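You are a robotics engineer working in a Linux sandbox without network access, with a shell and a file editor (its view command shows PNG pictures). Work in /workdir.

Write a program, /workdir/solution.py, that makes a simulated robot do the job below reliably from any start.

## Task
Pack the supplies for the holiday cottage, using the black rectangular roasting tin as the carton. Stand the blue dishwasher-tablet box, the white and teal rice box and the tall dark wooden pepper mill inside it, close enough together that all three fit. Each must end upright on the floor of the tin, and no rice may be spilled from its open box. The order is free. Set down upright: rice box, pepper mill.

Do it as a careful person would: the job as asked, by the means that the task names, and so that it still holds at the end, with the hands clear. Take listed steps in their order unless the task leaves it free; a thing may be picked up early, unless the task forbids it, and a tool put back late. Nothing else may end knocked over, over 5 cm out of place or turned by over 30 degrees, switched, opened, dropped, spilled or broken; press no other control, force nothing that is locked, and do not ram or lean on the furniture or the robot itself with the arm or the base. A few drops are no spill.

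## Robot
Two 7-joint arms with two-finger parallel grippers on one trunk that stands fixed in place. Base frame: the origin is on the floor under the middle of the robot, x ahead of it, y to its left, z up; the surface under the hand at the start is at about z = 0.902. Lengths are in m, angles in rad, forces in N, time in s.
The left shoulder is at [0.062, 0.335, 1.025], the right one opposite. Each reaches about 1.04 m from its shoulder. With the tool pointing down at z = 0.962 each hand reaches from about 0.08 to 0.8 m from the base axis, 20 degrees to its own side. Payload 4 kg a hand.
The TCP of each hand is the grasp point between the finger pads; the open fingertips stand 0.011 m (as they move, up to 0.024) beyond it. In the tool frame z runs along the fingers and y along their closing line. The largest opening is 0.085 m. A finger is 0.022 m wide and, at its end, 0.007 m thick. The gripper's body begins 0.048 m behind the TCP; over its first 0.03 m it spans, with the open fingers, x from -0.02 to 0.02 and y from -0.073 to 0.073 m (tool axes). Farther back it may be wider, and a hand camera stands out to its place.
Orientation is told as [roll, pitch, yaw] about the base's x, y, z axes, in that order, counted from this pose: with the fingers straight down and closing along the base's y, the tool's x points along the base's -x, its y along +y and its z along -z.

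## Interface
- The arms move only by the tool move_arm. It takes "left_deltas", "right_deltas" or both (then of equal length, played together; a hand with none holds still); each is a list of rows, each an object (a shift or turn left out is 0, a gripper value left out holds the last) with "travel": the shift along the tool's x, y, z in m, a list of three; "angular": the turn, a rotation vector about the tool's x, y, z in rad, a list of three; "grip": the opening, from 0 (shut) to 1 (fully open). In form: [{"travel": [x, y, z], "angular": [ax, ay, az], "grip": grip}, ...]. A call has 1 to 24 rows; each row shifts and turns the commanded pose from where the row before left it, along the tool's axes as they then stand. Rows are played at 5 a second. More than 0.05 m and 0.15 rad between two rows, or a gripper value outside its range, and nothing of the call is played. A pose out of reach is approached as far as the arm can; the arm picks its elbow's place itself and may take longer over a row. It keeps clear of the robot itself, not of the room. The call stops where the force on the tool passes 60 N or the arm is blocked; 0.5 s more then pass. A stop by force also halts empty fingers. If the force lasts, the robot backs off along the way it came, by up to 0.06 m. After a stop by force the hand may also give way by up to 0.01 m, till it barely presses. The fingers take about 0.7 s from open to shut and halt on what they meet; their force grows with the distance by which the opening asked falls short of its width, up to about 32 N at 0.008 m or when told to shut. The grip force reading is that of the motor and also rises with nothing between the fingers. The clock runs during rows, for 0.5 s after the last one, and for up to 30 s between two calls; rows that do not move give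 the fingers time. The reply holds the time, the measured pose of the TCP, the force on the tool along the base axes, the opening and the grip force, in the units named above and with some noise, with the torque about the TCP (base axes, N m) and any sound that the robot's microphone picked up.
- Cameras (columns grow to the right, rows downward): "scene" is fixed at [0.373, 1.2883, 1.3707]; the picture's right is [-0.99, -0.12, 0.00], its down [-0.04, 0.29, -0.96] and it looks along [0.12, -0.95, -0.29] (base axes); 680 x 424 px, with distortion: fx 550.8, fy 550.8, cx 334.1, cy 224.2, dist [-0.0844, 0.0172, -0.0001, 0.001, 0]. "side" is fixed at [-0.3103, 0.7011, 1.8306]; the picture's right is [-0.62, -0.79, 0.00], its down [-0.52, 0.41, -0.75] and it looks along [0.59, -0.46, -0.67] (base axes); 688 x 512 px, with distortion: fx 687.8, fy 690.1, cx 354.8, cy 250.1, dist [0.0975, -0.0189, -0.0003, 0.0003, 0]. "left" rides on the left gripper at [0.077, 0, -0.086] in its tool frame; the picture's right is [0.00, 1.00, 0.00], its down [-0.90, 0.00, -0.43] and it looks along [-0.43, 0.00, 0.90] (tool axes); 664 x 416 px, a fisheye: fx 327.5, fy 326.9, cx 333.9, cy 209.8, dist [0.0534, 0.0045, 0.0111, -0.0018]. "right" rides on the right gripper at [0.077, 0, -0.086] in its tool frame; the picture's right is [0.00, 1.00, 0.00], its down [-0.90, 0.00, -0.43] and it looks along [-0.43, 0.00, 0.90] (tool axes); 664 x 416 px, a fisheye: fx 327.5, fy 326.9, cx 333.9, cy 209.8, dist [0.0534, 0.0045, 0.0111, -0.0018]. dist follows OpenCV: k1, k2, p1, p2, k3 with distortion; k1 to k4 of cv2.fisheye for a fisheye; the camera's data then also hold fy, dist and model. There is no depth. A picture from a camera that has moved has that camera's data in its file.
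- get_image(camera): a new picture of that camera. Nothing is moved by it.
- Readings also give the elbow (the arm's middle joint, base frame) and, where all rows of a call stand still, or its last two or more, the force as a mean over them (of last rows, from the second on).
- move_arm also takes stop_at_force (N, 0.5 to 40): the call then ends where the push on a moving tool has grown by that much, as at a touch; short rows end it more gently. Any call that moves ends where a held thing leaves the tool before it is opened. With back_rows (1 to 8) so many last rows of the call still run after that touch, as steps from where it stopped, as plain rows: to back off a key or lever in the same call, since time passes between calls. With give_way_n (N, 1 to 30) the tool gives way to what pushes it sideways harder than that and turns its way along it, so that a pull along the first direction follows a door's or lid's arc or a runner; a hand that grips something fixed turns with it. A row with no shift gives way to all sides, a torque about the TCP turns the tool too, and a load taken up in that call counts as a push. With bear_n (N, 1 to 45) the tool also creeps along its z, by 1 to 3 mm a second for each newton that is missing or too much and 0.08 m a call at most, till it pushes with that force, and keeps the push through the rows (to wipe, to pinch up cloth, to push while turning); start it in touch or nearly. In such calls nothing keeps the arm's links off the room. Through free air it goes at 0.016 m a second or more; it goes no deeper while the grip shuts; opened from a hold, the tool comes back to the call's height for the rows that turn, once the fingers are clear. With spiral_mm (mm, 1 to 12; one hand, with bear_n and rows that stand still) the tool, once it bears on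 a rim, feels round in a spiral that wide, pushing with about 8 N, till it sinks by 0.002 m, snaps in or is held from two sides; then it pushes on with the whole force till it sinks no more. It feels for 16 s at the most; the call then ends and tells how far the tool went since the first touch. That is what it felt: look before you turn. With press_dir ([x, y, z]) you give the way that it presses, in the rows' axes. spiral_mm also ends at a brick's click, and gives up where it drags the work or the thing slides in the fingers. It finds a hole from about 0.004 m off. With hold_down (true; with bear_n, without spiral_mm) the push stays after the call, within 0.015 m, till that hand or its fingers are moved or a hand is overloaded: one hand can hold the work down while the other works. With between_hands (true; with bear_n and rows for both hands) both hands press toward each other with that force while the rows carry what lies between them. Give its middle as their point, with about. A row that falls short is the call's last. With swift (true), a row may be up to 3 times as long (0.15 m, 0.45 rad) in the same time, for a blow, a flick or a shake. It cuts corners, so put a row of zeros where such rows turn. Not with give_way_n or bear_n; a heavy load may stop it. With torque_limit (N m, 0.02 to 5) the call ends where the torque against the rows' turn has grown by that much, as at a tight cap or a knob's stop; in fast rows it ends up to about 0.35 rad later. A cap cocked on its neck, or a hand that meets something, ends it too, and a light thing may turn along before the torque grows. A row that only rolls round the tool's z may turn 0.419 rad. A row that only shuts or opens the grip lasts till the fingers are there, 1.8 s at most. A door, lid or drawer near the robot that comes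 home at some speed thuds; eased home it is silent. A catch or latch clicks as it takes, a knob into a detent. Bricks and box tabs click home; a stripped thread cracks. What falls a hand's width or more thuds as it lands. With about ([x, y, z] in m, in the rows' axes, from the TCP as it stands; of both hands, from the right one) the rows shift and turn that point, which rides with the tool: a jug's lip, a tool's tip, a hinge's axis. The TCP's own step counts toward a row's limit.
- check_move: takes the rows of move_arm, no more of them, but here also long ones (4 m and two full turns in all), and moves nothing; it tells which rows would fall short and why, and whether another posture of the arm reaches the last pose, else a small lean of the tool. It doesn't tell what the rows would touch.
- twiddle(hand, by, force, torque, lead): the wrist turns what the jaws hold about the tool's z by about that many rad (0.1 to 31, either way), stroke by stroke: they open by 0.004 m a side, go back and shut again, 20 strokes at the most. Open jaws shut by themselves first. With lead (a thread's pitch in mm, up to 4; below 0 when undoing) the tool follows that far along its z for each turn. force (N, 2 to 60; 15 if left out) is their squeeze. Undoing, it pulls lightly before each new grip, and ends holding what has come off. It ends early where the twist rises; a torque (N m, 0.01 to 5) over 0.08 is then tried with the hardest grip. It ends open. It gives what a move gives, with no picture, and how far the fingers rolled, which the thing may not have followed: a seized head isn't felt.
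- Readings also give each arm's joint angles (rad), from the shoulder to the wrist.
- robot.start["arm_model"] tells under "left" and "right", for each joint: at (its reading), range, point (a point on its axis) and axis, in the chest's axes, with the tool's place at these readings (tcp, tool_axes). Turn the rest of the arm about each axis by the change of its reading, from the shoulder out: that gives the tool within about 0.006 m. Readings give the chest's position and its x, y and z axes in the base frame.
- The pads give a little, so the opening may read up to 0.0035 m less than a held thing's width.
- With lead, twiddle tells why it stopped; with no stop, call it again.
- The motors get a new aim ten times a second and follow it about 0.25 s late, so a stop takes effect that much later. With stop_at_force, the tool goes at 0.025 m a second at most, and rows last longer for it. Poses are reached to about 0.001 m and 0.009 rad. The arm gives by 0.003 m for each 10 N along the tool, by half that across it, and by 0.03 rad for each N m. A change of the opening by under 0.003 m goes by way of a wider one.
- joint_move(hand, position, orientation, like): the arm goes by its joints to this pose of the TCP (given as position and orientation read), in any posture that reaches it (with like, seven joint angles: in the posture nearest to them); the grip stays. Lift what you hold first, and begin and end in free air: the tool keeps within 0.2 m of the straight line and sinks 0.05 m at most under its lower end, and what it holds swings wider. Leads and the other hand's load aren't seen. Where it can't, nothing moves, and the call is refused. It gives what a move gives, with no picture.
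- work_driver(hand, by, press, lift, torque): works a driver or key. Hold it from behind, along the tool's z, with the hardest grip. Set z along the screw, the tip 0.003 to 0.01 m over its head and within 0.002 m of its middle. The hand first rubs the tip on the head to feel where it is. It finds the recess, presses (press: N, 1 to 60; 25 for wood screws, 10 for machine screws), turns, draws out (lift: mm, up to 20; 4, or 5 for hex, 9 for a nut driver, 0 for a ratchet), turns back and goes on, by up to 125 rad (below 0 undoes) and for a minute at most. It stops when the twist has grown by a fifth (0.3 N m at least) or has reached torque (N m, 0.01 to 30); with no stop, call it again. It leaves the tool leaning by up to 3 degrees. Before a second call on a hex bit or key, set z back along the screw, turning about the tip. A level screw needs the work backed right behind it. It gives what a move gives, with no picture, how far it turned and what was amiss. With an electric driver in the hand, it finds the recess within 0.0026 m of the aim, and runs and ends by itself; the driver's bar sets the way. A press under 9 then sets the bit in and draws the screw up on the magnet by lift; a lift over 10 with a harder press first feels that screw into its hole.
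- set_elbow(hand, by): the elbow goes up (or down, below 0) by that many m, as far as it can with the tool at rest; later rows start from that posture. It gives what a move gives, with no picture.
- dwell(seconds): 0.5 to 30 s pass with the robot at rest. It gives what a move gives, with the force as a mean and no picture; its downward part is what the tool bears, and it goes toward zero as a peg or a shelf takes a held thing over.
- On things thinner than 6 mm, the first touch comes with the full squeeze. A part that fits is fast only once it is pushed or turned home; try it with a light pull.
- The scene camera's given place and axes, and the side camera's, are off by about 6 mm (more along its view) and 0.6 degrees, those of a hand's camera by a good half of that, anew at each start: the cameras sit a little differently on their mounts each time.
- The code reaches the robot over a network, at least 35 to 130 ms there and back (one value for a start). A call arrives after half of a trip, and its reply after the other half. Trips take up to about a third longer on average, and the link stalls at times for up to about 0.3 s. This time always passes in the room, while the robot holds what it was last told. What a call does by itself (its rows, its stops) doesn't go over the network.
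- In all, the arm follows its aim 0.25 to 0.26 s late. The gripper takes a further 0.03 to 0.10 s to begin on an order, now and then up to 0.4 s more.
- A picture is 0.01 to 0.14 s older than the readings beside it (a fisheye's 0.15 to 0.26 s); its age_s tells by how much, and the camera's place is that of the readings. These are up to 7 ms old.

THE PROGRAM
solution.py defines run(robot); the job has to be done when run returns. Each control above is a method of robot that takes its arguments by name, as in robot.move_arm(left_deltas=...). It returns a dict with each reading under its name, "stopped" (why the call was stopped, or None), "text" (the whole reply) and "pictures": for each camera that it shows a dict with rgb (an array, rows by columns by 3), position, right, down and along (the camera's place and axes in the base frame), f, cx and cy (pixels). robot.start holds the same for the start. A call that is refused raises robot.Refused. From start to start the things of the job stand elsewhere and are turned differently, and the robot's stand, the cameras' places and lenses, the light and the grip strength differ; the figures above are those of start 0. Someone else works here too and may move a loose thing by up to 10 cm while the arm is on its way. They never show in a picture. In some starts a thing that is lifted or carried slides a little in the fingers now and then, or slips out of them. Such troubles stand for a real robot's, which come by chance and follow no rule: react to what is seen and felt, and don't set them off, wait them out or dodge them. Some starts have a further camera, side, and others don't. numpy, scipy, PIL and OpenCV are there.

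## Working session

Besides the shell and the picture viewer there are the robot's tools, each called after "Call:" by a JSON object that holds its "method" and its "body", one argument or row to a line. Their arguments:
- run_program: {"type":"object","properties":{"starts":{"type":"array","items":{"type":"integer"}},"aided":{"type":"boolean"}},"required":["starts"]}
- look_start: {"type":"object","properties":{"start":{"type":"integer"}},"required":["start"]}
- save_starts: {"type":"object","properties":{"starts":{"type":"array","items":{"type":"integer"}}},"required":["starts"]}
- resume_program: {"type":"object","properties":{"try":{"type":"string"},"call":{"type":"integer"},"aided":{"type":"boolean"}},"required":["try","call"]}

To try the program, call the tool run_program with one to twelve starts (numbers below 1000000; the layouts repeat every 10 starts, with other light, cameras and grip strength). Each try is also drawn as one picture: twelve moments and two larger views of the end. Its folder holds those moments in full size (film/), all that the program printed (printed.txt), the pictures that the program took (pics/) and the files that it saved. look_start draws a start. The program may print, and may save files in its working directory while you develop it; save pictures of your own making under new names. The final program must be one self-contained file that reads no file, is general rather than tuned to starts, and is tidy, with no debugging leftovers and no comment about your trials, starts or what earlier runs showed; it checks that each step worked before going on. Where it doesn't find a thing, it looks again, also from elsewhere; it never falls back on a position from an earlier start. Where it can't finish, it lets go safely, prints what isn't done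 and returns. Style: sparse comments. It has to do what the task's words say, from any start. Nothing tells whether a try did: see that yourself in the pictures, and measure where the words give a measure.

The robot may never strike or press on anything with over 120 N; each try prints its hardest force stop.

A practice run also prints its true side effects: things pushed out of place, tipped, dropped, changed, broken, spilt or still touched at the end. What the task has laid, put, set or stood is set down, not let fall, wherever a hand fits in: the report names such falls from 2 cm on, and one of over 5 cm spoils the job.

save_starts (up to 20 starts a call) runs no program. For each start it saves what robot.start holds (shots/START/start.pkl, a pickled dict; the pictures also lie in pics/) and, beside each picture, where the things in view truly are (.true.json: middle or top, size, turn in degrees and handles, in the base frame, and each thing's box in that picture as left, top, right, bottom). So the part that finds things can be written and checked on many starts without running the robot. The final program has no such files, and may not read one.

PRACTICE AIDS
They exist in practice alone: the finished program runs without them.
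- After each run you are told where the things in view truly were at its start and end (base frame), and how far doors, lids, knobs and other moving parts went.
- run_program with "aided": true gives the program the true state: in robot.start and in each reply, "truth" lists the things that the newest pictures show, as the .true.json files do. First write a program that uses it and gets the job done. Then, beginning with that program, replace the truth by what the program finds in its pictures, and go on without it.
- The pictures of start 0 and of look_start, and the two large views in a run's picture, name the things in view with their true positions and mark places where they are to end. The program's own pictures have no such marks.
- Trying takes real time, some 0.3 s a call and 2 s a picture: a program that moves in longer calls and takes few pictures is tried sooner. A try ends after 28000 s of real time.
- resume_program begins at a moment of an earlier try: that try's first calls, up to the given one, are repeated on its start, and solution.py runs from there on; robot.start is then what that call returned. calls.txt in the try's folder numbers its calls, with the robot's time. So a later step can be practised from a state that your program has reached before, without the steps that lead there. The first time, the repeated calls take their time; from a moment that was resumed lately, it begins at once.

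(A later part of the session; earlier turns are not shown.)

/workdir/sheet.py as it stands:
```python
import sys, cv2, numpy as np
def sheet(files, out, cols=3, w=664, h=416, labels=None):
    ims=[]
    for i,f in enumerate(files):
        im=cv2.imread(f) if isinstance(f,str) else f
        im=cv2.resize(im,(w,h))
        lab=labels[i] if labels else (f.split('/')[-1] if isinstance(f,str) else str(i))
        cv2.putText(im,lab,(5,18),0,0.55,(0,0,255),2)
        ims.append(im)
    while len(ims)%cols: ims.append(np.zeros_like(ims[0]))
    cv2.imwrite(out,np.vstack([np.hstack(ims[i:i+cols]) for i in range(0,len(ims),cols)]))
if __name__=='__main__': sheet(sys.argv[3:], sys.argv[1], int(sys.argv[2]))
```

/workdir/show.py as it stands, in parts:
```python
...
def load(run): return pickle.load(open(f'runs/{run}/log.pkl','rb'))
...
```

```bash
cd /workdir; sed -n 520,860p main.py
```

```text
# The job

class Job:
    def __init__(self, robot):
        self.left, self.right = Arm(robot, 'left'), Arm(robot, 'right')
        self.spots, self.ledge, self.blocked = {}, None, []
        self.arm, self.held = self.left, None
        self.grasp = self.first_grasp = self.first_seen = None

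    def use(self, arm):
        if arm is not self.arm:
            self.arm.travel(self.arm.rest)
            self.arm = arm

    def survey(self, arm, things, area, tours):
        """Looks around, calibrates the camera and finds the things; takes a further tour if it must."""
        self.use(arm)
        views = []
        for tour in tours:
            for x, y, heading, lean in tour:
                arm.travel(spot_of(x, y, TRAVEL_Z, heading, -lean))
                views.append(arm.look()[0])
            calibrated = calibrate(views)
            for thing, rise in itertools.product(things, (0, 0.015, -0.015)):
                if thing not in self.spots:
                    guesses = thing.guesses(views, raised(area, thing.height + rise), 0.35)
                    score, spot = best_fit(views, thing, guesses, (0.02, 0.02, 0.01, 0.2, 1e-4, 1e-4))
                    if score > GOOD_FIT:
                        self.spots[thing] = spot
            if arm is self.right:
                self.ledge = find_ledge(views, area[2] + 0.008)
            missing = [thing.name for thing in things if thing not in self.spots]
            missing += ["sink's ledge"] * (arm is self.right and self.ledge is None)
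            if calibrated and not missing:
                return
        if missing:
            raise Stuck(f"cannot find the {' or the '.join(missing)}")

    def seek(self, thing, views, reach):
        """The best fit where the thing was last or, if it is plainly not there, within reach of that."""
        last, covers = self.spots[thing], [t for t in SLOTS if t is self.held or thing is TIN]
        views = [view.without([placed(self.spots[t], t.hull) for t in covers]) for view in views]
        score, spot = fit(views, thing, last)
        if reach and score != UNSEEN and (score < SURE_FIT or apart(spot, last) > 0.006):
            return best_fit(views, thing, [spot] + thing.guesses(views, last, reach))
        return score, spot

    def update(self, thing, views, reach=0.0):
        """Takes over the thing's spot from the views; a single one must leave no doubt that it has moved."""
        score, spot = self.seek(thing, views, reach)
        moved = apart(spot, self.spots[thing]) > 0.008
        if score < (SURE_FIT if moved and len(views) == 1 else GOOD_FIT) or moved and not reach:
            return False
        self.spots[thing] = levelled(spot)
        return True

    def has_moved(self, thing, view):
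        score, spot = self.seek(thing, [view], 0.12)
        return UNSEEN < score < POOR_FIT or score > SURE_FIT and apart(spot, self.spots[thing]) > 0.008

    def locate(self, *things):
        """Looks at the first thing from above, and from other sides until all are found."""
        missing, views = list(things), []
        for swing, back in ((0, 0), (0.7, 0.1), (-0.7, 0.1), (0, 0.3), (1.2, 0), (-1.2, 0)):
            self.arm.travel(self.arm.viewpoint(self.spots[missing[0]], swing, back))
            views.append(self.arm.look()[0])
            missing = [t for t in missing if not self.update(t, views[-2:], 0.11 + 0.03 * len(views))]
            if not missing:
                return
        raise Stuck(f'lost sight of the {missing[0].name}')

    def in_tin(self, thing):
        return thing is not self.held and TIN.distance(self.spots[TIN], self.spots[thing][:3]) < 0

    def contents(self):
        return [thing for thing in SLOTS if self.in_tin(thing)]

    def slot(self, thing):
        """The thing's place in the tin, shifted a little to keep clear of the walls and of the other things."""
        tin = self.spots[TIN]
        planned = {t: compose(tin, spot_of(u, v, t.height - TIN_DEPTH, yaw)) for t, (u, v, yaw) in SLOTS.items()}
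        others = [(t, self.spots[t] if self.in_tin(t) else planned[t]) for t in SLOTS if t is not thing]

        def merit(spot):
            points = placed(spot, thing.footprint)
            gaps = [-TIN_FLOOR.distance(tin, points).max()] + [t.distance(s, points).min() for t, s in others]
            return min(*gaps, 0.008) - 0.1 * apart(spot, planned[thing])

        shifts = itertools.product(np.linspace(-0.006, 0.006, 7), repeat=2)
        return max((planned[thing] + spot_of(*shift) for shift in shifts), key=merit)

    def packed(self, thing):
        """Whether its top is where it would be, standing upright on the floor of the tin at its slot."""
        spot, slot = self.spots[thing], self.slot(thing)
        straight = thing is MILL or abs(wrap(spot[3] - slot[3], 0, np.pi)) < 0.08
        return straight and apart(spot, slot) < 0.009 and abs(spot[2] - slot[2]) < 0.011

    def goal(self, thing, start):
        """The slot, faced so that the hand turns little from the start, and forward rather than back."""
        return facing(self.slot(thing), 0.6 * self.left.unwound(start)[3])

    def on_ledge(self, box, y, yaw):
        return compose(self.ledge, spot_of(0, y - self.ledge[1], box.height, yaw))

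    def partner(self, box):
        return TABLETS if box is RICE else RICE

    def route(self, box):
        """The cost and the spots of a level way to the ledge, and along it, that keeps clear of the other box."""
        start, other, options = self.spots[box], self.partner(box), []
        yaw = wrap(np.pi / 2, wrap(start[3] - self.ledge[3]), np.pi)
        end = self.on_ledge(box, self.ledge[1], yaw)
        for aside, bearing, onward in itertools.product((0.03, 0.08, 0.13), np.radians(range(90, 196, 15)),
                                                        (0, 0.12, 0.24)):
            clear = at_height(start + spot_of(*(aside * unit(bearing))), end[2])
            front = self.on_ledge(box, min(clear[1] + onward, end[1]), yaw)
            clear[3] = wrap(start[3], front[3])
            path = [np.r_[start[:3], clear[3:]], clear, front, end]
            spots = [a + (b - a) * t for a, b in zip(path, path[1:]) for t in np.linspace(0.125, 1, 8)]
            room = min(other.distance(self.spots[other], placed(s, box.footprint)).min()
                       + max(0, 0.025 - 0.3 * apart(s, start)) for s in spots)
            options.append((40 * max(0, 0.03 - room) + aside + front[1] - start[1], path[1:]))
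        return min(options, key=lambda option: option[0])

    def box_grasp(self, arm, box):
        """The cost, the box's spot as the hand faces it, the grasp and the opening of the best grasp from above."""
        other, options = self.partner(box), []
        for flip, lean, depth, along, slack in itertools.product(
                (0, np.pi), (0.2, 0.35, 0.08), (0.032, 0.025, 0.018, 0.012), (0, -0.018, 0.018, -0.035, 0.035),
                (0.015, 0.009)):
            spot, grasp = self.spots[box] + spot_of(yaw=flip), spot_of(along, 0, -depth, 0, -lean)
            cost = 20 * (0.032 - depth) + 8 * abs(along) + 15 * (0.015 - slack) + 0.5 * abs(lean - 0.2)
            cost += 0.1 * (1 - np.cos(spot[3] - arm.bearing(spot)))
            # The far end has to stay in the camera's view, to tell how the box sits in the fingers.
            cost += 9 * (box.length / 2 - along > 0.08)
            cost += sum(np.linalg.norm(relative(compose(spot, grasp), hand) * [50, 50, 50, 1, 0, 0]) < 0.5
                        for hand in self.blocked)
            options.append([cost, spot, grasp, box.width + slack])
        goal, best = functools.cache(lambda yaw: self.goal(box, spot_of(*self.spots[box][:3], yaw))), None
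        for option in sorted(options, key=lambda option: option[0]):
            if best and option[0] > best[0]:
                break
            spots = [option[1], goal(option[1][3])] if arm is self.left else [option[1]]
            hands = [compose(spot, option[2]) for spot in spots]
            room = min(finger_room(hand, opening, other, self.spots[other])
                       for hand in hands for opening in (option[3], box.width))
            option[0] += 150 * max(0, 0.004 - room) + max(0, 0.5 - min(map(arm.margin, hands)))
            best = option if not best or option[0] < best[0] else best
        return best

    def mill_grasp(self):
        """The mill is taken by its head, from the front, with the hand leaning enough to lift it high."""
        misses = sum(apart(hand, self.spots[MILL]) < 0.02 for hand in self.blocked)
        heading = self.slot(MILL)[3] if self.in_tin(MILL) else self.ledge[3] + (0, 0.4, -0.4)[misses % 3]
        spot = spot_of(*self.spots[MILL][:3], heading)
        grasps = [spot_of(z=-0.045, pitch=-lean) for lean in np.arange(0.6, 1.2, 0.05)]
        return spot, max(grasps, key=lambda g: min(self.left.margin(raised(compose(spot, g), 0.15)), 0.8)), 0.062

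    def pick(self, thing, spot, grasp, opening):
        """False if the thing has moved, the way down is blocked or the fingers do not close on it."""
        arm, (width, bite) = self.arm, GRIPS[thing]
        self.spots[thing] = spot
        hover = grasp + (spot_of(-0.03, 0, 0.08) if thing is MILL else spot_of(z=0.035 - grasp[2]))
        arm.travel(compose(spot, hover))
        clear = arm.go(arm.reachable(compose(spot, hover)), step=0.005, opening=opening, touch=5)
        if clear and not self.update(thing, arm.look()[:1]):
            return False
        spot = self.spots[thing]
        hand = arm.reachable(compose(spot, grasp))
        if clear and thing is not MILL:
            arm.go(arm.reachable(raised(hand, 0.024 - grasp[2])), step=0.01)
        if not (clear and arm.go(hand, step=0.004, touch=3)):
            if thing is MILL or arm.spot[2] > spot[2] - 0.015:
                self.blocked.append(compose(spot, grasp))
                return False
            arm.go(raised(arm.spot, 0.004))
        arm.grip(width - bite)
        holding = arm.holding() and abs(arm.opening - width) < 0.005
        self.grasp = self.first_grasp = relative(spot, arm.spot) * [1, 0, 1, 0, 1, 0]
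        score, seen = fit(arm.look()[1:], thing, compose(arm.spot, inverse(self.grasp)), thing.loose)
        self.first_seen = relative(seen, arm.spot)
        if not holding or score < POOR_FIT or apart(seen, spot) > 0.01:
            arm.grip(opening)
            return False
        self.held = thing
        return True

    def carry(self, *path):
        """Takes the held thing through the spots and sees how it now sits in the fingers. None if it is gone."""
        arm, thing = self.arm, self.held
        arm.go(*[arm.reachable(compose(spot, self.grasp)) for spot in path], step=0.02, turn=0.11)
        self.spots[thing] = compose(arm.spot, inverse(self.grasp))
        if not arm.holding():
            self.spots[thing] = at_height(levelled(self.spots[thing]), self.ledge[2] - 0.004 + thing.height)
            self.held = None
            arm.grip(GRIPS[thing][0] + 0.015)
            return None
        view, close = arm.look()
        guesses = [raised(self.spots[thing], -drop) for drop in (0, 0.008, 0.016, 0.024)]
        score, seen = best_fit([close], thing, guesses, thing.loose)
        if score > POOR_FIT:
            change = self.first_grasp + relative(seen, arm.spot) - self.first_seen - self.grasp
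            self.grasp = self.grasp + change * [1, 0, 1, 0, score > SURE_FIT and abs(change[4]) > 0.025, 0]
            self.spots[thing] = compose(arm.spot, inverse(self.grasp))
        return view

    def carry_low(self, *path, slack=0.012):
        """Carries just above a surface. Sets the thing down, to be taken afresh, if it has slid too far."""
        view = self.carry(*[raised(spot, 0.02) for spot in path])
        slide = self.grasp - self.first_grasp
        if view and (np.linalg.norm(slide[:3]) > slack or abs(slide[4]) > 0.08):
            self.let_go()
            return None
        return view

    def lower(self, spot):
        """Lowers the held thing onto the spot until it touches. Tells how far above the spot that was."""
        arm, hand = self.arm, compose(spot, self.grasp)
        if arm.spot[2] < hand[2] + 0.025 or arm.go(arm.reachable(raised(hand, 0.018)), step=0.005, touch=3):
            arm.go(arm.reachable(raised(hand, -0.025)), step=0.0025, touch=3)
        return arm.spot[2] - hand[2]

    def release(self):
        arm, thing = self.arm, self.held
        self.spots[thing], self.held = levelled(compose(arm.spot, inverse(self.grasp))), None
        arm.grip(GRIPS[thing][0] + 0.011)
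        arm.go(arm.reachable(raised(arm.spot, 0.075)), step=0.012)

    def let_go(self):
        """Sets the held thing down where it is."""
        spot = levelled(compose(self.arm.spot, inverse(self.grasp)))
        self.lower(at_height(spot, min(spot[2], self.ledge[2] + self.held.height)))
        self.release()

    def to_ledge(self, box):
        if not self.pick(box, *self.box_grasp(self.right, box)[1:]):
            return
        clear, front, end = self.route(box)[1]
        view = self.carry_low(at_height(self.spots[box], end[2]))
        if view and self.has_moved(self.partner(box), view):
            self.let_go()
        elif view and self.carry_low(clear, front) and self.carry_low(end):
            self.let_go()

    def to_tin(self, thing):
        inside = self.in_tin(thing)
        if not self.pick(thing, *(self.mill_grasp() if thing is MILL else self.box_grasp(self.left, thing)[1:])):
            return
        start = self.spots[thing]
        goal = self.goal(thing, start)
        if not self.carry_low(start, slack=0.006):
            return
        if inside:
            if self.carry_low(goal):
                self.let_go()
            return
        if thing is not MILL:
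            start = facing(self.on_ledge(thing, min(self.spots[TIN][1] - 0.23, 0.15), np.pi / 2), start[3])
            if not self.carry_low(start, slack=0.006):
                return
        self.enter(thing, start, goal)

    def enter(self, thing, start, goal):
        """Takes the thing over the rim from its own side and down to its goal, or else back to the start."""
        above = at_height(goal, self.spots[TIN][2] + 0.025 + thing.height)
        gate = above + spot_of(*turn_of(self.spots[TIN]) @ GATES[thing])
        way, landmark = [at_height(start, above[2])], TIN
        if thing is MILL:
            # It comes up and straight out from among the things at the back of the counter.
            way = [raised(start, 0.15) - spot_of(out) for out in (0, np.clip(start[0] - gate[0] - 0.03, 0, 0.13))]
            landmark = TABLETS
        if not self.carry(way[0]):
            return
        for leg in ([*way[1:], gate], [above]):
            view = self.carry(*leg)
            if not view or self.has_moved(landmark, view):
                break
        else:
            if self.lower(goal) < 0.008:
                return self.release()
            self.carry(above)
        if self.held and self.carry(gate, *way[::-1]):
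            self.let_go()

    def pack(self, thing):
        for _ in range(14):
            far = thing is not MILL and self.spots[thing][1] < self.ledge[1] - 0.1
            self.use(self.right if far else self.left)
            if far:
                self.locate(thing, *[t for t in [self.partner(thing)] if self.spots[t][1] < 0.1])
            else:
                self.locate(*self.contents(), TIN)
                if self.packed(thing):
                    return
                if not self.in_tin(thing):
                    self.locate(thing)
            if far == (thing is not MILL and self.spots[thing][1] < self.ledge[1] - 0.1):
                (self.to_ledge if far else self.to_tin)(thing)
                if not self.in_tin(thing):
                    self.locate(thing)
        raise Stuck(f'could not get the {thing.name} into its place')

    def run(self):
        self.left.unfold()
        self.right.unfold()
        self.survey(self.left, [TIN, MILL], spot_of(0.62, 0.42, 0.902), [
            [(0.45, 0.36, 0, 0.44), (0.5, 0.5, -1, 0.44), (0.5, 0.32, 0.8, 0.5), (0.6, 0.44, 0, 0.9),
             (0.56, 0.33, 0.3, 0.8)],
            [(0.36, 0.5, 0.3, 0.5), (0.6, 0.58, -0.4, 0.8), (0.52, 0.2, 0.5, 0.7)]])
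        self.survey(self.right, [RICE, TABLETS], spot_of(0.58, -0.25, self.spots[TIN][2] - TIN.height), [
            [(0.45, -0.22, 0, 0.44), (0.57, -0.33, 0, 0.44), (0.56, -0.2, -1, 0.5), (0.45, -0.33, 0.9, 0.5),
             (0.38, -0.3, 0, 0.9), (0.36, -0.08, 0.3, 0.5)],
            [(0.5, -0.1, -0.5, 0.7), (0.42, -0.4, 0.3, 0.6), (0.6, -0.26, 0.2, 0.7)]])
        # The rice goes in first unless the tablet box is much easier to get at.
        first = min((RICE, TABLETS), key=lambda box: self.box_grasp(self.right, box)[0] + self.route(box)[0]
                    + 0.3 * (box is TABLETS))
        order = [first, self.partner(first), MILL]
        for thing in order:
            self.pack(thing)
        for thing in order:
            if not self.packed(thing):
                self.pack(thing)


def run(robot):
    job = Job(robot)
    try:
        job.run()
    except (Stuck, robot.Refused) as trouble:
        print(f'Stopped: {trouble}.')
        if job.held:
            job.let_go()
    job.arm.travel(job.arm.rest)
    found = len(job.spots) > len(SLOTS)
    undone = [thing.name for thing in SLOTS if not (found and job.packed(thing))]
    print(f"Not packed: {', '.join(undone)}." if undone else 'All three stand in the tin.')
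```

```bash
cd /workdir; cat devtail.py; cat tr.sh; cat show.py; cat t14.py; ls runs
```

```text
import contextlib, pickle, functools, time, traceback
_NAMES={'dishwasher tablet box':TABLETS,'fragrant rice box':RICE,'pepper mill':MILL,'roasting tin':TIN}
_T={}; _LOG=[]; _depth=[0]; _t=[0]
def _f(x):
    if isinstance(x,np.ndarray): return '['+' '.join(f'{v:.3f}' for v in x.ravel()[:6])+']'
    if isinstance(x,(float,np.floating)): return f'{x:.3f}'
    if isinstance(x,(list,tuple)): return '('+', '.join(map(_f,x))+')'
    if isinstance(x,Solid): return x.name
    if isinstance(x,View): return 'view'
    if isinstance(x,Arm): return x.side
    return str(x)
def _err(thing,s):
    if thing not in _T or s is None: return ''
    t=_T[thing]; a=np.radians(t['yaw']) if thing is not MILL else 0; d=s[:2]-t['centre'][:2]
    return f" ERR u{d@unit(a)*1e3:.1f} v{d@unit(a+np.pi/2)*1e3:.1f} z{(s[2]-thing.height-t['centre'][2]+t['size'][2]/2)*1e3:.1f} a{np.degrees(wrap(s[3]-a,0,np.pi)) if thing is not MILL else 0:.1f} tilt{t['tilt']}"
def _p(*a): print(f'{_t[0]:6.1f}'+'  '*_depth[0],*a)
class _Robot:
    def __init__(s,r): s.r=r; s.start=r.start; s.Refused=r.Refused; s.note(r.start)
    def note(s,r):
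        _t[0]=r.get('t',_t[0])
        for t in r.get('truth',[]):
            k=_NAMES.get(t['name'])
            if k and 'centre' in t:
                if k in _T and np.linalg.norm(np.subtract(t['centre'],_T[k]['centre']))>0.004: _p('TRUTH',k.name,t['centre'],t['yaw'],t['tilt'])
                _T[k]=t
        if r.get('stopped') or 'ound' in r.get('text','') or 'heard' in r.get('text',''): _p('STOP',(r.get('stopped') or '')[:70],[l[:140] for l in r['text'].split('\n') if 'ound' in l or 'heard' in l][:2])
        if 'out of reach' in r.get('text',''): _p('SHORT',[l[55:200] for l in r['text'].split('\n') if 'out of reach' in l])
        s.last=r
        return r
    def __getattr__(s,n): return lambda **k: s.note(getattr(s.r,n)(**k))
def _trace(owner,name,post=None):
    f=getattr(owner,name) if owner else globals()[name]
    @functools.wraps(f)
    def g(*a,**k):
        args=a[1:] if owner else a
        if post is None: _p(name,_f(args),k or '')
        _depth[0]+=1
        try: r=f(*a,**k)
        finally: _depth[0]-=1
        if post: _p(name,post(a,k,r))
        elif r is not None: _p('->',name,_f(r))
        return r
    setattr(owner,name,g) if owner else globals().__setitem__(name,g)
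def _look(a,k,r):
    arm=a[0]; _LOG.append(dict(side=arm.side,pic=dict(arm.robot.last['pictures'][arm.side]),spot=arm.spot.copy(),opening=arm.opening,mount=arm.mount,truth={t.name:v for t,v in _T.items()},spots={t.name:v.copy() for t,v in _JOB.spots.items()},held=_JOB.held and _JOB.held.name,t=_t[0]))
    return f'#{len(_LOG)-1}'
_trace(Arm,'look',_look)
_trace(Arm,'go',lambda a,k,r:f"{a[0].side} {_f(a[-1])} {k.get('touch') or ''} off {_f((a[0].spot-a[0].unwound(a[-1]))*1000).replace('.000','')[:60] if abs(a[0].spot-a[0].unwound(a[-1]))[:3].max()>0.002 or abs(a[0].spot-a[0].unwound(a[-1]))[3:].max()>0.02 else ''} m{a[0].margin(a[-1]):.1f} F{a[0].robot.last[a[0].side+'_ft_force']} o{a[0].opening} g{a[0].squeeze} J{' '.join(f'{q:.1f}' for q in a[0].robot.last[a[0].side+'_joint angles'])}")
_trace(Arm,'grip',lambda a,k,r:f"{a[1]:.4f} -> o{a[0].opening} g{a[0].squeeze} F{a[0].robot.last[a[0].side+'_ft_force']}")
_fit0=fit; _mute=[0]; _sc=[]
def fit(*a,**k):
    r=_fit0(*a,**k)
    if _mute[0]: _sc.append(round(float(r[0]),2))
    else: _p('fit',f"{a[1].name} {r[0]:.2f} {_f(r[1])}{_err(a[1],r[1])}")
    return r
_best0=best_fit
def best_fit(*a,**k):
    _mute[0]=1; _sc.clear()
    r=_best0(*a,**k); _mute[0]=0
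    _p('fit',f"{a[1].name} {r[0]:.2f} {_f(r[1])}{_err(a[1],r[1])}",_sc)
    return r
_trace(None,'calibrate',lambda a,k,r:f"{r} {_f(a[0][0].mount*1000)}")
_trace(None,'find_ledge',lambda a,k,r:_f(r))
for _n in ('pack','pick','to_tin','to_ledge','locate','lower','release','let_go','enter','update','packed','has_moved'): _trace(Job,_n)
_trace(Job,'box_grasp',lambda a,k,r:f"{a[2].name} {_f(r)}")
_trace(Job,'route',lambda a,k,r:f"{a[1].name} {_f(r)}")
_trace(Job,'carry',lambda a,k,r:f"{'GONE' if r is None else ''} slide {_f((a[0].grasp-a[0].first_grasp)*1000)}")
_init=Job.__init__
def _init2(s,r):
    global _JOB; _JOB=s; _init(s,r)
Job.__init__=_init2
_run=run
def run(robot):
    with open('dev.txt','w') as f, contextlib.redirect_stdout(f):
        try: _run(_Robot(robot))
        except Exception: traceback.print_exc(file=f)
        finally: pickle.dump(_LOG,open('log.pkl','wb'))
    L=open('dev.txt').read().split('\n'); print(*[l for l in L if l.startswith('Stopped')],L[-2][:200],'looks',len(_LOG),'t',_t[0],'picks',sum(' pick (' in l for l in L))
#!/bin/bash
# tr.sh run from to
awk -v a=${2:-0} -v b=${3:-9999} '$1+0>=a && $1+0<=b' runs/$1/dev.txt | grep -v -E "update|packed \(|locate|-> enter|STOP.*as much as was asked" | sed 's/ -\?0\.000 -\?0\.000\]/]/g; s/  */ /g; s/\b0\.\([0-9][0-9][0-9]\)/.\1/g' | cut -c1-170
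import sys,pickle,cv2,numpy as np
from sheet import sheet
import main as M
def load(run): return pickle.load(open(f'runs/{run}/log.pkl','rb'))
def views(L,i):
    l=L[i]; close=M.View(l['pic'],l['mount'],l['spot']).without([M.placed(l['spot'],M.PALM)])
    return close.without([M.placed(l['spot'],p) for p in M.finger_parts(l['opening'])]),close
TH={t.name:t for t in (M.RICE,M.TABLETS,M.MILL,M.TIN)}
def true_spot(l,name):
    t=l['truth'][name]; T=TH[name]
    return M.spot_of(*t['centre'][:2],t['centre'][2]-t['size'][2]/2+T.height,np.radians(t['yaw']))
def draw(L,i,spots=None,mask=False):
    l=L[i]; v=views(L,i)[0]; im=l['pic']['rgb'][...,::-1].copy()
    if mask: im=(im*(0.4+0.6*v.free[...,None])).astype(np.uint8)
    for n,s in (spots or {}).items():
        for p in v.project(TH[n].outline(s,v)[0]).reshape(-1,2): cv2.circle(im,(int(p[0]),int(p[1])),1,(0,255,0),-1)
    return im
if __name__=='__main__':
    L=load(sys.argv[1]); idx=[int(a) for a in sys.argv[2:]]
    sheet([draw(L,i) for i in idx],'v/s.png',2 if len(idx)<=4 else 3,*((664,416) if len(idx)<=4 else (498,312)),labels=[str(i) for i in idx])
import main as M, numpy as np, pickle, time
from main import *
np.set_printoptions(precision=3,suppress=True,linewidth=200)
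class R: start=pickle.load(open('shots/0/start.pkl','rb'))
def oldviews(run,idx):
    L=pickle.load(open(f'runs/{run}/log.pkl','rb')); Mo=pickle.load(open(f'runs/{run}/mount.pkl','rb')); out=[]
    for i in idx:
        l=L[i]; h=l['q']*[1,1,1,1,-1,1]
        out.append(View(l['pic'],Mo[l['side']],h).without([placed(h,PALM)]+[placed(h,p) for p in finger_parts(l['opening'])]))
    return out,L
if __name__=='__main__':
  for run in ['004_start0']+[f'005_start{i}' for i in range(1,10)]:
    V,L=oldviews(run,range(5)); t0=time.time(); led=find_ledge(V,0.911); t1=time.time()
    j=Job(R); j.ledge=led
    for k,T in dict(rice=RICE,tablet=TABLETS,tin=TIN,mill=MILL).items():
        t=L[8]['truth'][k]; j.spots[T]=spot_of(*t['centre'][:2],0.904+T.height,np.radians(t['yaw']))
    print(run,'ledge',led[[0,3]],'dx',round(j.spots[MILL][0]-0.772,3),round(t1-t0,1))
    for b in (RICE,TABLETS):
        t0=time.time(); g=j.box_grasp(j.right,b); t1=time.time(); r=j.route(b)
        print('   ',b.name,g[1][[0,1,3]],'cost %.2f'%g[0],g[2][[0,2,4]],round(g[3],3),'route %.2f'%r[0],r[1][0][:2],r[1][1][[1,3]],round(t1-t0,1),round(time.time()-t1,1))
002_start0
003_start10
004_start0
005_start1
005_start2
005_start3
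005_start4
005_start5
005_start6
005_start7
005_start8
005_start9
006_start0
007_start1
007_start2
007_start3
007_start4
007_start5
007_start6
007_start7
007_start8
007_start9
008_start5
009_start21
009_start3
009_start32
009_start44
009_start56
009_start7
010_start32
011_start32
```

```bash
cd /workdir; grep -E " go left|pick \(|SHORT|look " runs/011_start32/dev.txt | sed 's/  */ /g; s/F\[[^]]*\]//; s/ o0[0-9.]* g[0-9.]*//' | grep -v look | cut -c1-150
```

```text
 1.6 go left [0.377 0.264 1.204 -3.142 0.000 0.000] off m-0.1  J0.1 0.0 -0.1 1.3 0.0 1.8 2.9
 21.6 go left [0.450 0.360 1.270 0.000 -0.440 0.000] off m5.6  J-0.1 -0.1 0.0 1.3 -0.1 1.5 0.1
 24.9 go left [0.500 0.500 1.270 -1.000 -0.444 0.020] off m0.4  J-0.6 0.4 0.2 0.7 -0.6 2.0 1.5
 29.4 go left [0.500 0.320 1.270 0.800 -0.500 0.000] off m3.7  J0.2 0.1 -0.1 1.1 0.5 1.7 -1.0
 32.6 go left [0.600 0.440 1.270 0.000 -0.900 0.000] off m9.7  J-0.1 0.0 0.2 1.5 -0.4 0.8 0.5
 35.2 go left [0.560 0.330 1.270 0.300 -0.800 0.000] off m9.2  J0.1 -0.0 -0.1 1.5 0.4 1.0 -0.6
 44.5 go left [0.450 0.330 1.270 0.000 -0.450 0.000] off m5.8  J-0.1 -0.1 -0.1 1.3 -0.0 1.5 0.0
 75.0 pick (rice box, [0.502 -0.342 1.075 -1.416 0.000 0.000], [-0.018 0.000 -0.032 0.000 -0.200 0.000], 0.062) 
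 126.2 go left [0.436 0.385 1.270 0.129 -0.445 0.000] off m5.7  J-0.1 -0.1 0.0 1.3 -0.0 1.5 0.0
 129.9 go left [0.371 0.012 1.270 -0.807 -0.445 0.000] off [-0.935 -2.418 -2.400 2.015 0 -4] m5.7  J0.3 0.1 -0.5 1.2 0.0 1.5 -0.0
 129.9 pick (rice box, [0.399 -0.019 1.083 -1.570 0.000 0.000], [0.000 0.000 -0.032 0.000 -0.200 0.000], 0.062) 
 132.9 go left [0.399 -0.019 1.270 -1.570 -0.200 0.000] off m0.3  J0.5 0.5 -0.6 0.5 0.2 2.0 0.6
 141.2 go left [0.399 -0.019 1.118 -1.570 -0.200 0.000] 5 off m6.1  J0.3 0.4 -0.6 1.2 0.1 1.4 0.7
 143.3 go left [0.398 -0.019 1.109 -1.570 -0.200 0.000] off m6.4  J0.3 0.4 -0.6 1.3 0.1 1.4 0.7
 147.7 go left [0.398 -0.019 1.053 -1.570 -0.200 0.000] 3 off m8.1  J0.3 0.4 -0.6 1.4 0.1 1.2 0.7
 151.2 go left [0.398 -0.019 1.073 -1.570 -0.204 0.000] off m7.5  J0.3 0.4 -0.6 1.4 0.1 1.3 0.7
 154.7 go left [0.397 0.150 1.071 -1.571 -0.204 0.000] off m7.5  J-0.1 0.2 -0.6 1.7 -0.1 1.3 1.2
 157.3 go left [0.397 0.150 1.135 -1.571 -0.204 0.000] off m5.5  J-0.1 0.1 -0.6 1.5 -0.1 1.5 1.2
 160.2 go left [0.391 0.242 1.135 -1.571 -0.204 -0.000] off m5.1  J-0.3 0.1 -0.4 1.5 -0.2 1.5 1.5
 163.6 go left [0.390 0.392 1.135 -1.571 -0.204 -0.000] off m4.2  J-0.6 0.1 -0.2 1.5 -0.2 1.6 1.9
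 168.5 go left [0.390 0.392 1.066 -1.571 -0.204 -0.000] 3 off m4.9  J-0.6 0.1 -0.3 1.7 -0.2 1.4 1.9
 170.9 go left [0.390 0.392 1.023 -1.571 -0.204 -0.000] 3 off [1.012 -0.201 26.956 -4.923 1 -1] m4.9  J-0.6 0.1 -0.3 1.7 -0.2 1.4 1.9
 175.1 go left [0.391 0.392 1.125 -1.576 -0.204 -0.001] off m4.5  J-0.6 0.1 -0.3 1.5 -0.2 1.6 1.9
 177.4 go left [0.391 0.392 1.270 -1.576 -0.194 0.058] off m0.4  J-0.6 0.1 -0.3 1.0 -0.2 2.0 1.8
 181.6 go left [0.351 0.385 1.270 0.169 -0.445 0.000] off m5.1  J-0.9 -0.3 -0.3 1.5 -0.3 1.6 0.3
 183.9 go left [0.450 0.330 1.270 0.000 -0.450 0.000] off m5.8  J-0.8 -0.1 -0.7 1.3 -0.1 1.5 0.1
 186.1 pick (tablet box, [0.641 -0.327 1.080 0.659 0.000 0.000], [0.000 0.000 -0.032 0.000 -0.200 0.000], 0.085) 
 234.4 go left [0.351 0.385 1.270 0.169 -0.445 0.000] off m5.1  J-0.8 -0.3 -0.3 1.5 -0.2 1.6 0.3
 238.4 go left [0.369 0.008 1.270 -0.814 -0.445 0.000] off [1.361 2.088 1.900 4.791 -4 -2] m5.7  J-0.3 0.2 -1.3 1.2 0.2 1.5 -0.2
 238.4 pick (tablet box, [0.397 -0.023 1.089 4.716 0.000 0.000], [0.000 0.000 -0.032 0.000 -0.200 0.000], 0.085) 
 241.4 go left [0.397 -0.023 1.270 -1.567 -0.200 0.000] off [-1.254 -2.552 -0.500 1.406 1 -2] m0.3  J0.4 0.6 -1.2 0.5 0.6 2.1 0.5
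 249.5 go left [0.397 -0.023 1.124 -1.567 -0.200 0.000] 5 off m5.9  J0.1 0.6 -1.3 1.2 0.5 1.5 0.4
 251.5 go left [0.396 -0.022 1.114 -1.568 -0.200 -0.000] off m6.2  J0.0 0.6 -1.3 1.3 0.5 1.5 0.4
 255.7 go left [0.396 -0.022 1.058 -1.568 -0.200 -0.000] 3 off m7.9  J0.0 0.6 -1.3 1.4 0.5 1.3 0.3
 259.2 go left [0.396 -0.022 1.080 -1.568 -0.202 -0.000] off m7.3  J0.0 0.6 -1.3 1.4 0.5 1.4 0.4
 262.7 go left [0.397 0.150 1.077 -1.571 -0.202 0.000] off m7.3  J-0.7 0.5 -1.6 1.6 0.4 1.4 0.7
 265.1 go left [0.397 0.150 1.141 -1.571 -0.202 0.000] off m5.3  J-0.7 0.5 -1.6 1.4 0.4 1.6 0.7
 269.8 go left [0.509 0.209 1.141 0.000 -0.202 0.000] off m6.3  J-0.4 0.4 -1.0 1.3 0.4 1.5 -0.6
 273.1 go left [0.509 0.359 1.141 0.000 -0.202 0.000] off m6.5  J-0.8 0.3 -1.0 1.4 0.3 1.4 -0.2
 277.8 go left [0.509 0.359 1.071 0.000 -0.202 0.000] 3 off m8.7  J-0.8 0.3 -1.0 1.6 0.3 1.2 -0.2
 280.2 go left [0.509 0.359 1.028 0.000 -0.202 0.000] 3 off [0.569 -0.096 27.992 1.527 -2 5] m10.1  J-0.8 0.3 -1.0 1.6 0.3 1.2 -0.2
 284.4 go left [0.510 0.359 1.131 0.002 -0.202 0.002] off m6.8  J-0.8 0.3 -1.0 1.4 0.3 1.4 -0.2
 286.7 go left [0.509 0.358 1.270 0.002 -0.202 0.002] off m2.0  J-0.6 0.4 -1.0 0.8 0.4 1.9 -0.2
 289.2 go left [0.351 0.385 1.270 0.169 -0.445 0.000] off m5.1  J-1.1 -0.4 -0.4 1.5 -0.4 1.6 0.4
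 292.1 go left [0.466 0.318 1.270 0.752 -0.545 0.000] off m4.2  J-1.7 -0.5 -1.2 1.2 -0.3 1.5 -0.4
 295.4 go left [0.351 0.385 1.270 0.169 -0.445 0.000] off m5.1  J-1.1 -0.4 -0.4 1.5 -0.4 1.6 0.4
 298.6 go left [0.468 0.319 1.270 0.754 -0.545 0.000] off m4.2  J-1.7 -0.5 -1.2 1.2 -0.3 1.5 -0.4
 302.8 go left [0.464 0.396 1.270 -0.646 -0.545 0.000] off m4.2  J-1.1 0.1 -0.6 1.2 -0.4 1.6 1.1
 306.5 go left [0.750 0.422 1.270 0.125 -0.645 0.000] off m1.2  J-0.2 0.6 -0.4 0.5 0.3 1.4 -0.1
 306.5 pick (pepper mill, [0.822 0.431 1.123 0.000 0.000 0.000], [0.000 0.000 -0.045 0.000 -0.750 0.000], 0.062) 
 308.5 go left [0.792 0.431 1.270 0.000 -0.750 0.000] off m1.2  J-0.3 0.6 -0.5 0.5 0.2 1.2 0.1
 315.1 go left [0.792 0.431 1.158 0.000 -0.750 0.000] 5 off [-0.187 -1.224 -2.264 3.593 1 -7] m4.7  J-0.4 0.6 -0.5 1.0 0.3 0.8 0.0
 321.8 go left [0.822 0.431 1.078 0.000 -0.750 0.000] 3 off m5.4  J-0.4 0.7 -0.5 1.1 0.3 0.7 -0.0
 325.4 go left [0.821 0.431 1.100 0.000 -0.752 -0.000] off m5.0  J-0.4 0.7 -0.5 1.1 0.3 0.7 0.0
 328.6 go left [0.821 0.431 1.230 0.000 -0.752 -0.000] off m1.4  J-0.3 0.7 -0.5 0.6 0.3 1.2 0.1
 335.5 go left [0.615 0.453 1.171 -1.450 -0.747 0.060] off m0.4  J-0.8 0.9 -1.0 0.5 -0.0 1.9 1.5
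 338.2 go left [0.540 0.432 1.171 -1.450 -0.752 0.000] off m0.9  J-1.0 0.8 -1.1 0.9 -0.1 1.8 1.5
 343.0 go left [0.540 0.432 1.101 -1.450 -0.752 0.000] 3 off m2.6  J-1.0 0.8 -1.1 1.1 -0.1 1.6 1.6
 345.4 go left [0.540 0.432 1.058 -1.450 -0.752 0.000] 3 off [1.018 0.099 25.674 -0.312 3 0] m3.6  J-1.0 0.8 -1.0 1.1 -0.1 1.6 1.6
 349.6 go left [0.541 0.432 1.159 -1.449 -0.753 -0.003] off m1.2  J-1.0 0.8 -1.1 0.9 -0.1 1.8 1.5
 351.6 go left [0.540 0.433 1.270 -1.449 -0.741 0.157] off m0.4  J-1.0 0.7 -1.1 0.7 -0.2 1.9 1.4
 355.7 go left [0.351 0.385 1.270 0.169 -0.445 0.000] off m5.1  J-1.8 -0.5 -0.6 1.4 -0.7 1.8 0.8
 358.6 go left [0.468 0.319 1.270 0.754 -0.545 0.000] off m4.2  J-2.0 -0.8 -0.8 1.2 -0.8 1.8 0.0
 361.9 go left [0.450 0.330 1.270 0.000 -0.450 0.000] off m5.8  J-1.9 -0.5 -0.9 1.3 -0.7 1.7 0.7
```

```bash
cd /workdir; python -c "
import pickle,numpy as np
s=pickle.load(open('shots/0/start.pkl','rb'))
print(s.keys())
for k,v in s['arm_model']['left'].items(): print(k,v)
print(s['text'][:3000])
"; head -c 2500 runs/011_start32/calls.txt; ls runs/011_start32
```

```text
dict_keys(['stopped', 'text', 't', 'left_position', 'left_orientation', 'left_ft_force', 'left_wrist_torque', 'left_opening', 'left_grasp_force', 'left_joint angles', 'left_elbow', 'right_position', 'right_orientation', 'right_ft_force', 'right_wrist_torque', 'right_opening', 'right_grasp_force', 'right_joint angles', 'right_elbow', 'chest position', 'chest axes', 'pictures', 'arm_model'])
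at [0.43354, 0.29374, 0.94667, 1.41511, -0.23702, 1.55073, -2.64505]
range [[-3.05433, 3.05433], [-2.19911, 2.19911], [-3.05433, 3.05433], [0.03491, 2.53073], [-3.05433, 3.05433], [-2.04204, 2.04204], [-3.05433, 3.05433]]
point [[0.06, 0.33, -0.1284], [0.0623, 0.3349, 0.0], [0.1202, 0.3151, 0.2014], [0.1784, 0.284, 0.4012], [0.3645, 0.3779, 0.3959], [0.4577, 0.4282, 0.3939], [0.458, 0.4282, 0.2264]]
axis [[0.0, 0.0, -1.0], [0.42, 0.9075, 0.0], [0.2627, -0.1216, 0.9572], [-0.4594, 0.8566, 0.2349], [0.879, 0.4765, -0.0187], [-0.4766, 0.8791, 0.0001], [0.0011, 0.0008, -1.0]]
slides [False, False, False, False, False, False, False]
tcp [0.4582, 0.4283, 0.0844]
tool_axes [[-1.0, -0.0002, -0.0011], [-0.0002, 1.0, 0.0008], [0.0011, 0.0008, -1.0]]
t: 0.0
left_position: [0.4582, 0.4283, 1.1091]
left_orientation: [0.0, -0.001, 0.0]
left_ft_force: [-0.7, 0.0, -0.9]
left_wrist_torque: [0.01, 0.04, 0.02]
left_opening: 0.0851
left_grasp_force: 0.1
left_joint angles: [0.433, 0.293, 0.946, 1.415, -0.237, 1.552, -2.644]
left_elbow: [0.1783, 0.2848, 1.4229]
right_position: [0.3715, -0.0587, 1.1992]
right_orientation: [0.0, 0.0, 0.0]
right_ft_force: [0.1, -0.7, 0.8]
right_wrist_torque: [0.04, 0.03, -0.01]
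right_opening: 0.0849
right_grasp_force: 0.0
right_joint angles: [0.698, 0.26, -0.023, 1.061, 0.005, 1.819, 2.423]
right_elbow: [0.1441, -0.2662, 1.4282]
chest position: [-0.0001, 0.0001, 1.025]
chest axes: [[1.0, -0.0002, 0.0], [0.0002, 1.0, 0.0], [0.0, 0.0, 1.0]]
1 1.6 s move_arm
2 10.8 s joint_move
3 12.4 s move_arm
4 20.0 s joint_move
5 21.6 s move_arm
6 21.8 s get_image
7 24.9 s move_arm
8 25.0 s get_image
9 29.4 s move_arm
10 29.5 s get_image
11 32.6 s move_arm
12 32.7 s get_image
13 35.2 s move_arm
14 35.3 s get_image
15 44.5 s move_arm
16 46.5 s move_arm
17 46.6 s get_image
18 49.1 s move_arm
19 49.4 s get_image
20 52.5 s move_arm
21 52.6 s get_image
22 57.1 s move_arm
23 57.3 s get_image
24 60.3 s move_arm
25 60.4 s get_image
26 63.1 s move_arm
27 63.2 s get_image
28 75.0 s move_arm
29 75.1 s get_image
30 78.9 s move_arm
31 84.3 s move_arm
32 87.3 s move_arm
33 87.5 s get_image
34 89.4 s move_arm
35 93.7 s move_arm
36 95.3 s move_arm
37 95.5 s get_image
38 97.8 s move_arm
39 97.9 s get_image
40 101.0 s move_arm
41 101.1 s get_image
42 106.2 s move_arm
43 106.3 s get_image
44 109.5 s move_arm
45 110.9 s move_arm
46 113.7 s move_arm
47 116.0 s move_arm
48 121.2 s move_arm
49 121.3 s get_image
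50 124.4 s move_arm
51 126.2 s move_arm
52 126.4 s get_image
53 129.9 s move_arm
54 130.0 s get_image
55 132.9 s move_arm
56 138.4 s move_arm
57 141.2 s move_arm
58 141.4 s get_image
59 143.3 s move_arm
60 147.7 s move_arm
61 149.1 s move_arm
62 149.2 s get_image
63 151.2 s move_arm
64 151.2 s get_image
65 154.7 s move_arm
66 154.8 s get_image
67 157.3 s move_arm
68 157.4 s get_image
69 160.2 s move_arm
70 160.3 s get_image
71 163.6 s move_arm
72 163.7 s get_image
73 168.5 s move_arm
74 170.9 s move_arm
75 172.3 s move_arm
76 175.1 s move_arm
77 177.4 s move_arm
78 181.6 s move_arm
79 181.7 s get_image
80 183.9 s move_arm
81 186.1 s move_arm
82 186.2 s get_image
83 188.9 s move_arm
84 194.3 s move_arm
85 197.4 s move_arm
86 197.5 s get_image
87 199.2 s move_arm
88 203.6 s move_arm
89 205.2 s move_arm
90 205.3 s get_image
91 207.5 s move_arm
92 207.6 s get_image
93 212.1 s move_arm
94 212.2 s get_image
95 217.0 s move_arm
96 217.1 s get_image
97 220.0 s move_arm
98 221.4 s move_arm
99 224.2 s move_arm
100 226.4 s move_arm
101 229.2 s move_arm
102 229.3 s get_image
103 232.4 s move_arm
104 234.4 s move_arm
105 234.5 s get_image
106 238.4 s move_arm
107 238.5 s get_image
108 241.4 s move_arm
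109 246.9 s move_arm
110 249.5 s move_arm
111 249.6 s get_image
112 251.5 s move_arm
113 255.7 s move_arm
114 257.1 s move_arm
115 257.2 s get_image
116 259.2 s move_arm
117 259.3 s get_image
118 262.7 s move_arm
119 262.8 s get_image
120 265.1 s move_arm
121 265.2 s get_image
122 269.8 s move_arm
123 269.9 s get_image
124 273.1 s move_acalls.txt
dev.txt
film
film.png
log.pkl
pics
printed.txt
solution.py
```

```bash
cd /workdir; cat runs/0*/dev.txt | grep -E "STOP|SHORT" | sed 's/^ *[0-9.]* *//; s/[0-9][0-9.]*/N/g' | cut -c1-200 | sort | uniq -c | sort -rn | head -30; python -c "
import pickle,numpy as np
s=pickle.load(open('shots/0/start.pkl','rb'))
for k,v in s['arm_model']['right'].items(): print(k,v)
"; ./tr.sh 009_start21 150 175
```

```text
     38 STOP stopped in row N (left hand): the force on the tool changed by as much []
     29 STOP stopped in row N (right hand): the force on the tool changed by as mu []
     19 STOP stopped in row N (left hand): the force on the tool changed by as muc []
      5 STOP stopped in row N (right hand): the force on the tool changed by as muc []
      2 STOP stopped in row N (right hand): the force on the tool changed by as much as was asked; the commanded pose now lies on the row's line, as far []
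      2 STOP stopped in row N (left hand): the force on the tool changed by as much as was asked; the commanded pose now lies on the row's line, as far a []
      1 STOP stopped in row N (left hand): the held thing left the tool; the comman []
      1 STOP stopped in row N (left hand): the force on the tool changed by as much as was asked; the commanded pose now lies on the row's line, as far  []
at [0.69831, 0.26093, -0.02199, 1.06116, 0.00559, 1.81916, 2.42339]
range [[-3.05433, 3.05433], [-2.19911, 2.19911], [-3.05433, 3.05433], [0.03491, 2.53073], [-3.05433, 3.05433], [-2.04204, 2.04204], [-3.05433, 3.05433]]
point [[0.06, -0.33, -0.1284], [0.0635, -0.3341, 0.0], [0.1091, -0.3041, 0.2033], [0.1465, -0.2644, 0.4066], [0.2944, -0.1267, 0.4579], [0.3716, -0.0591, 0.484], [0.3715, -0.0588, 0.3166]]
axis [[0.0, 0.0, 1.0], [-0.6429, 0.766, 0.0], [-0.1976, -0.1658, -0.9662], [-0.659, 0.7521, 0.0057], [-0.7299, -0.6377, -0.2463], [-0.658, 0.753, 0.0003], [-0.0002, -0.0005, 1.0]]
slides [False, False, False, False, False, False, False]
tcp [0.3716, -0.0588, 0.1745]
tool_axes [[-1.0, 0.0001, -0.0002], [0.0001, 1.0, 0.0005], [0.0002, 0.0005, -1.0]]
 151.6 grip .0425 -> o0.0472 g12.3 F[0.4, -0.1, 0.5]
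 151.6 look #21
 151.6 fit rice box 1.00 [.447 -.021 1.085 -1.584 .005 -.005] ERR u0.3 v0.4 z1.3 a-0.8 tilt0
 151.6 -> pick True
 153.6 TRUTH rice box [.446, -.021, 1.017] 90.0 0
 153.6 go left [.446 -.019 1.073 -1.581 -.194 .000] off m6.6 F[-0.2, 0.6, -1.5] o0.0472 g11.5
 154.7 grip .0393 -> o0.0472 g20.0 F[0.3, 0.5, -2.1]
 154.7 look #22
 154.7 fit rice box 1.00 [.445 -.021 1.105 -1.583 .012 -.005] ERR u0.1 v0.8 z1.5 a-0.7 tilt1 [1.0, 1.0, 1.0, 1.0]
 154.7 carry slide [.029 .000 .149 .000]
 158.2 TRUTH rice box [.446, 0.15, 1.015] 90.0 0
 158.2 go left [.447 .151 1.071 -1.571 -.194 .000] off m7.1 F[-0.2, 0.5, -2.1] o0.0472 g19.7
 158.2 look #23
 158.2 fit rice box 1.00 [.446 .150 1.103 -1.568 .003 -.003] ERR u0.3 v-0.1 z1.1 a0.2 tilt0 [1.0, 1.0, 1.0, 1.0]
 158.2 carry slide [-.034 .000 .524 .000]
 158.2 enter (rice box, [.447 .150 1.084 -1.571], [.442 .443 1.080 -1.571]) 
 160.7 TRUTH rice box [.447, .149, 1.079] 90.0 0
 160.7 go left [.447 .151 1.135 -1.571 -.194 .000] off m5.1 F[0.0, -0.1, -1.2] o0.0472 g20.2
 160.7 look #24
 160.7 fit rice box 0.94 [.447 .149 1.167 -1.567 .007 -.003] ERR u0.2 v-0.2 z1.1 a0.2 tilt0 [0.94, 0.94, 0.94, 0.94]
 160.7 carry slide [-.076 .000 .582 .000]
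 164.0 TRUTH rice box [.442, .293, 1.08] 90.0 0
 164.0 go left [.442 .294 1.135 -1.571 -.194 .000] off m4.6 F[-0.4, 0.5, -1.4] o0.0472 g20.4
 164.0 look #25
 164.0 fit rice box 1.00 [.442 .293 1.168 -1.567 .005 -.003] ERR u0.5 v0.0 z1.3 a0.2 tilt0 [1.0, 1.0, 1.0, 1.0]
 164.0 carry slide [.008 .000 .312 .000]
 164.0 has_moved (roasting tin, view) 
 164.0 fit roasting tin 1.00 [.527 .435 .970 .039] ERR u-3.3 v-5.3 z-0.1 a2.2 tilt0
 164.0 fit roasting tin 1.00 [.527 .434 .970 .041] ERR u-3.4 v-5.5 z-0.0 a2.4 tilt0 [1.0, -1.0, -1.0, -1.0]
 164.0 -> has_moved True
 168.2 TRUTH rice box [.448, .149, 1.079] 90.0 0
 168.2 go left [.447 .151 1.135 -1.571 -.194 .000] off m5.1 F[-0.1, -0.9, -1.8] o0.0472 g20.0
 168.2 look #26
 168.2 fit rice box 0.94 [.447 .149 1.166 -1.576 -.005 .002] ERR u0.3 v1.0 z0.3 a-0.3 tilt0 [0.94, 0.94, 0.94, 0.94]
 168.2 carry slide [-.203 .000 .912 .000]
 168.2 let_go () 
 168.2 lower ([.447 .149 1.084 -1.575]) 
 172.5 TRUTH rice box [.447, .149, 1.014] 90.0 0
 172.5 go left [.447 .150 1.070 -1.575 -.194 .000] 3 off m7.1 F[0.0, 0.0, -2.6] o0.0472 g20.2
```

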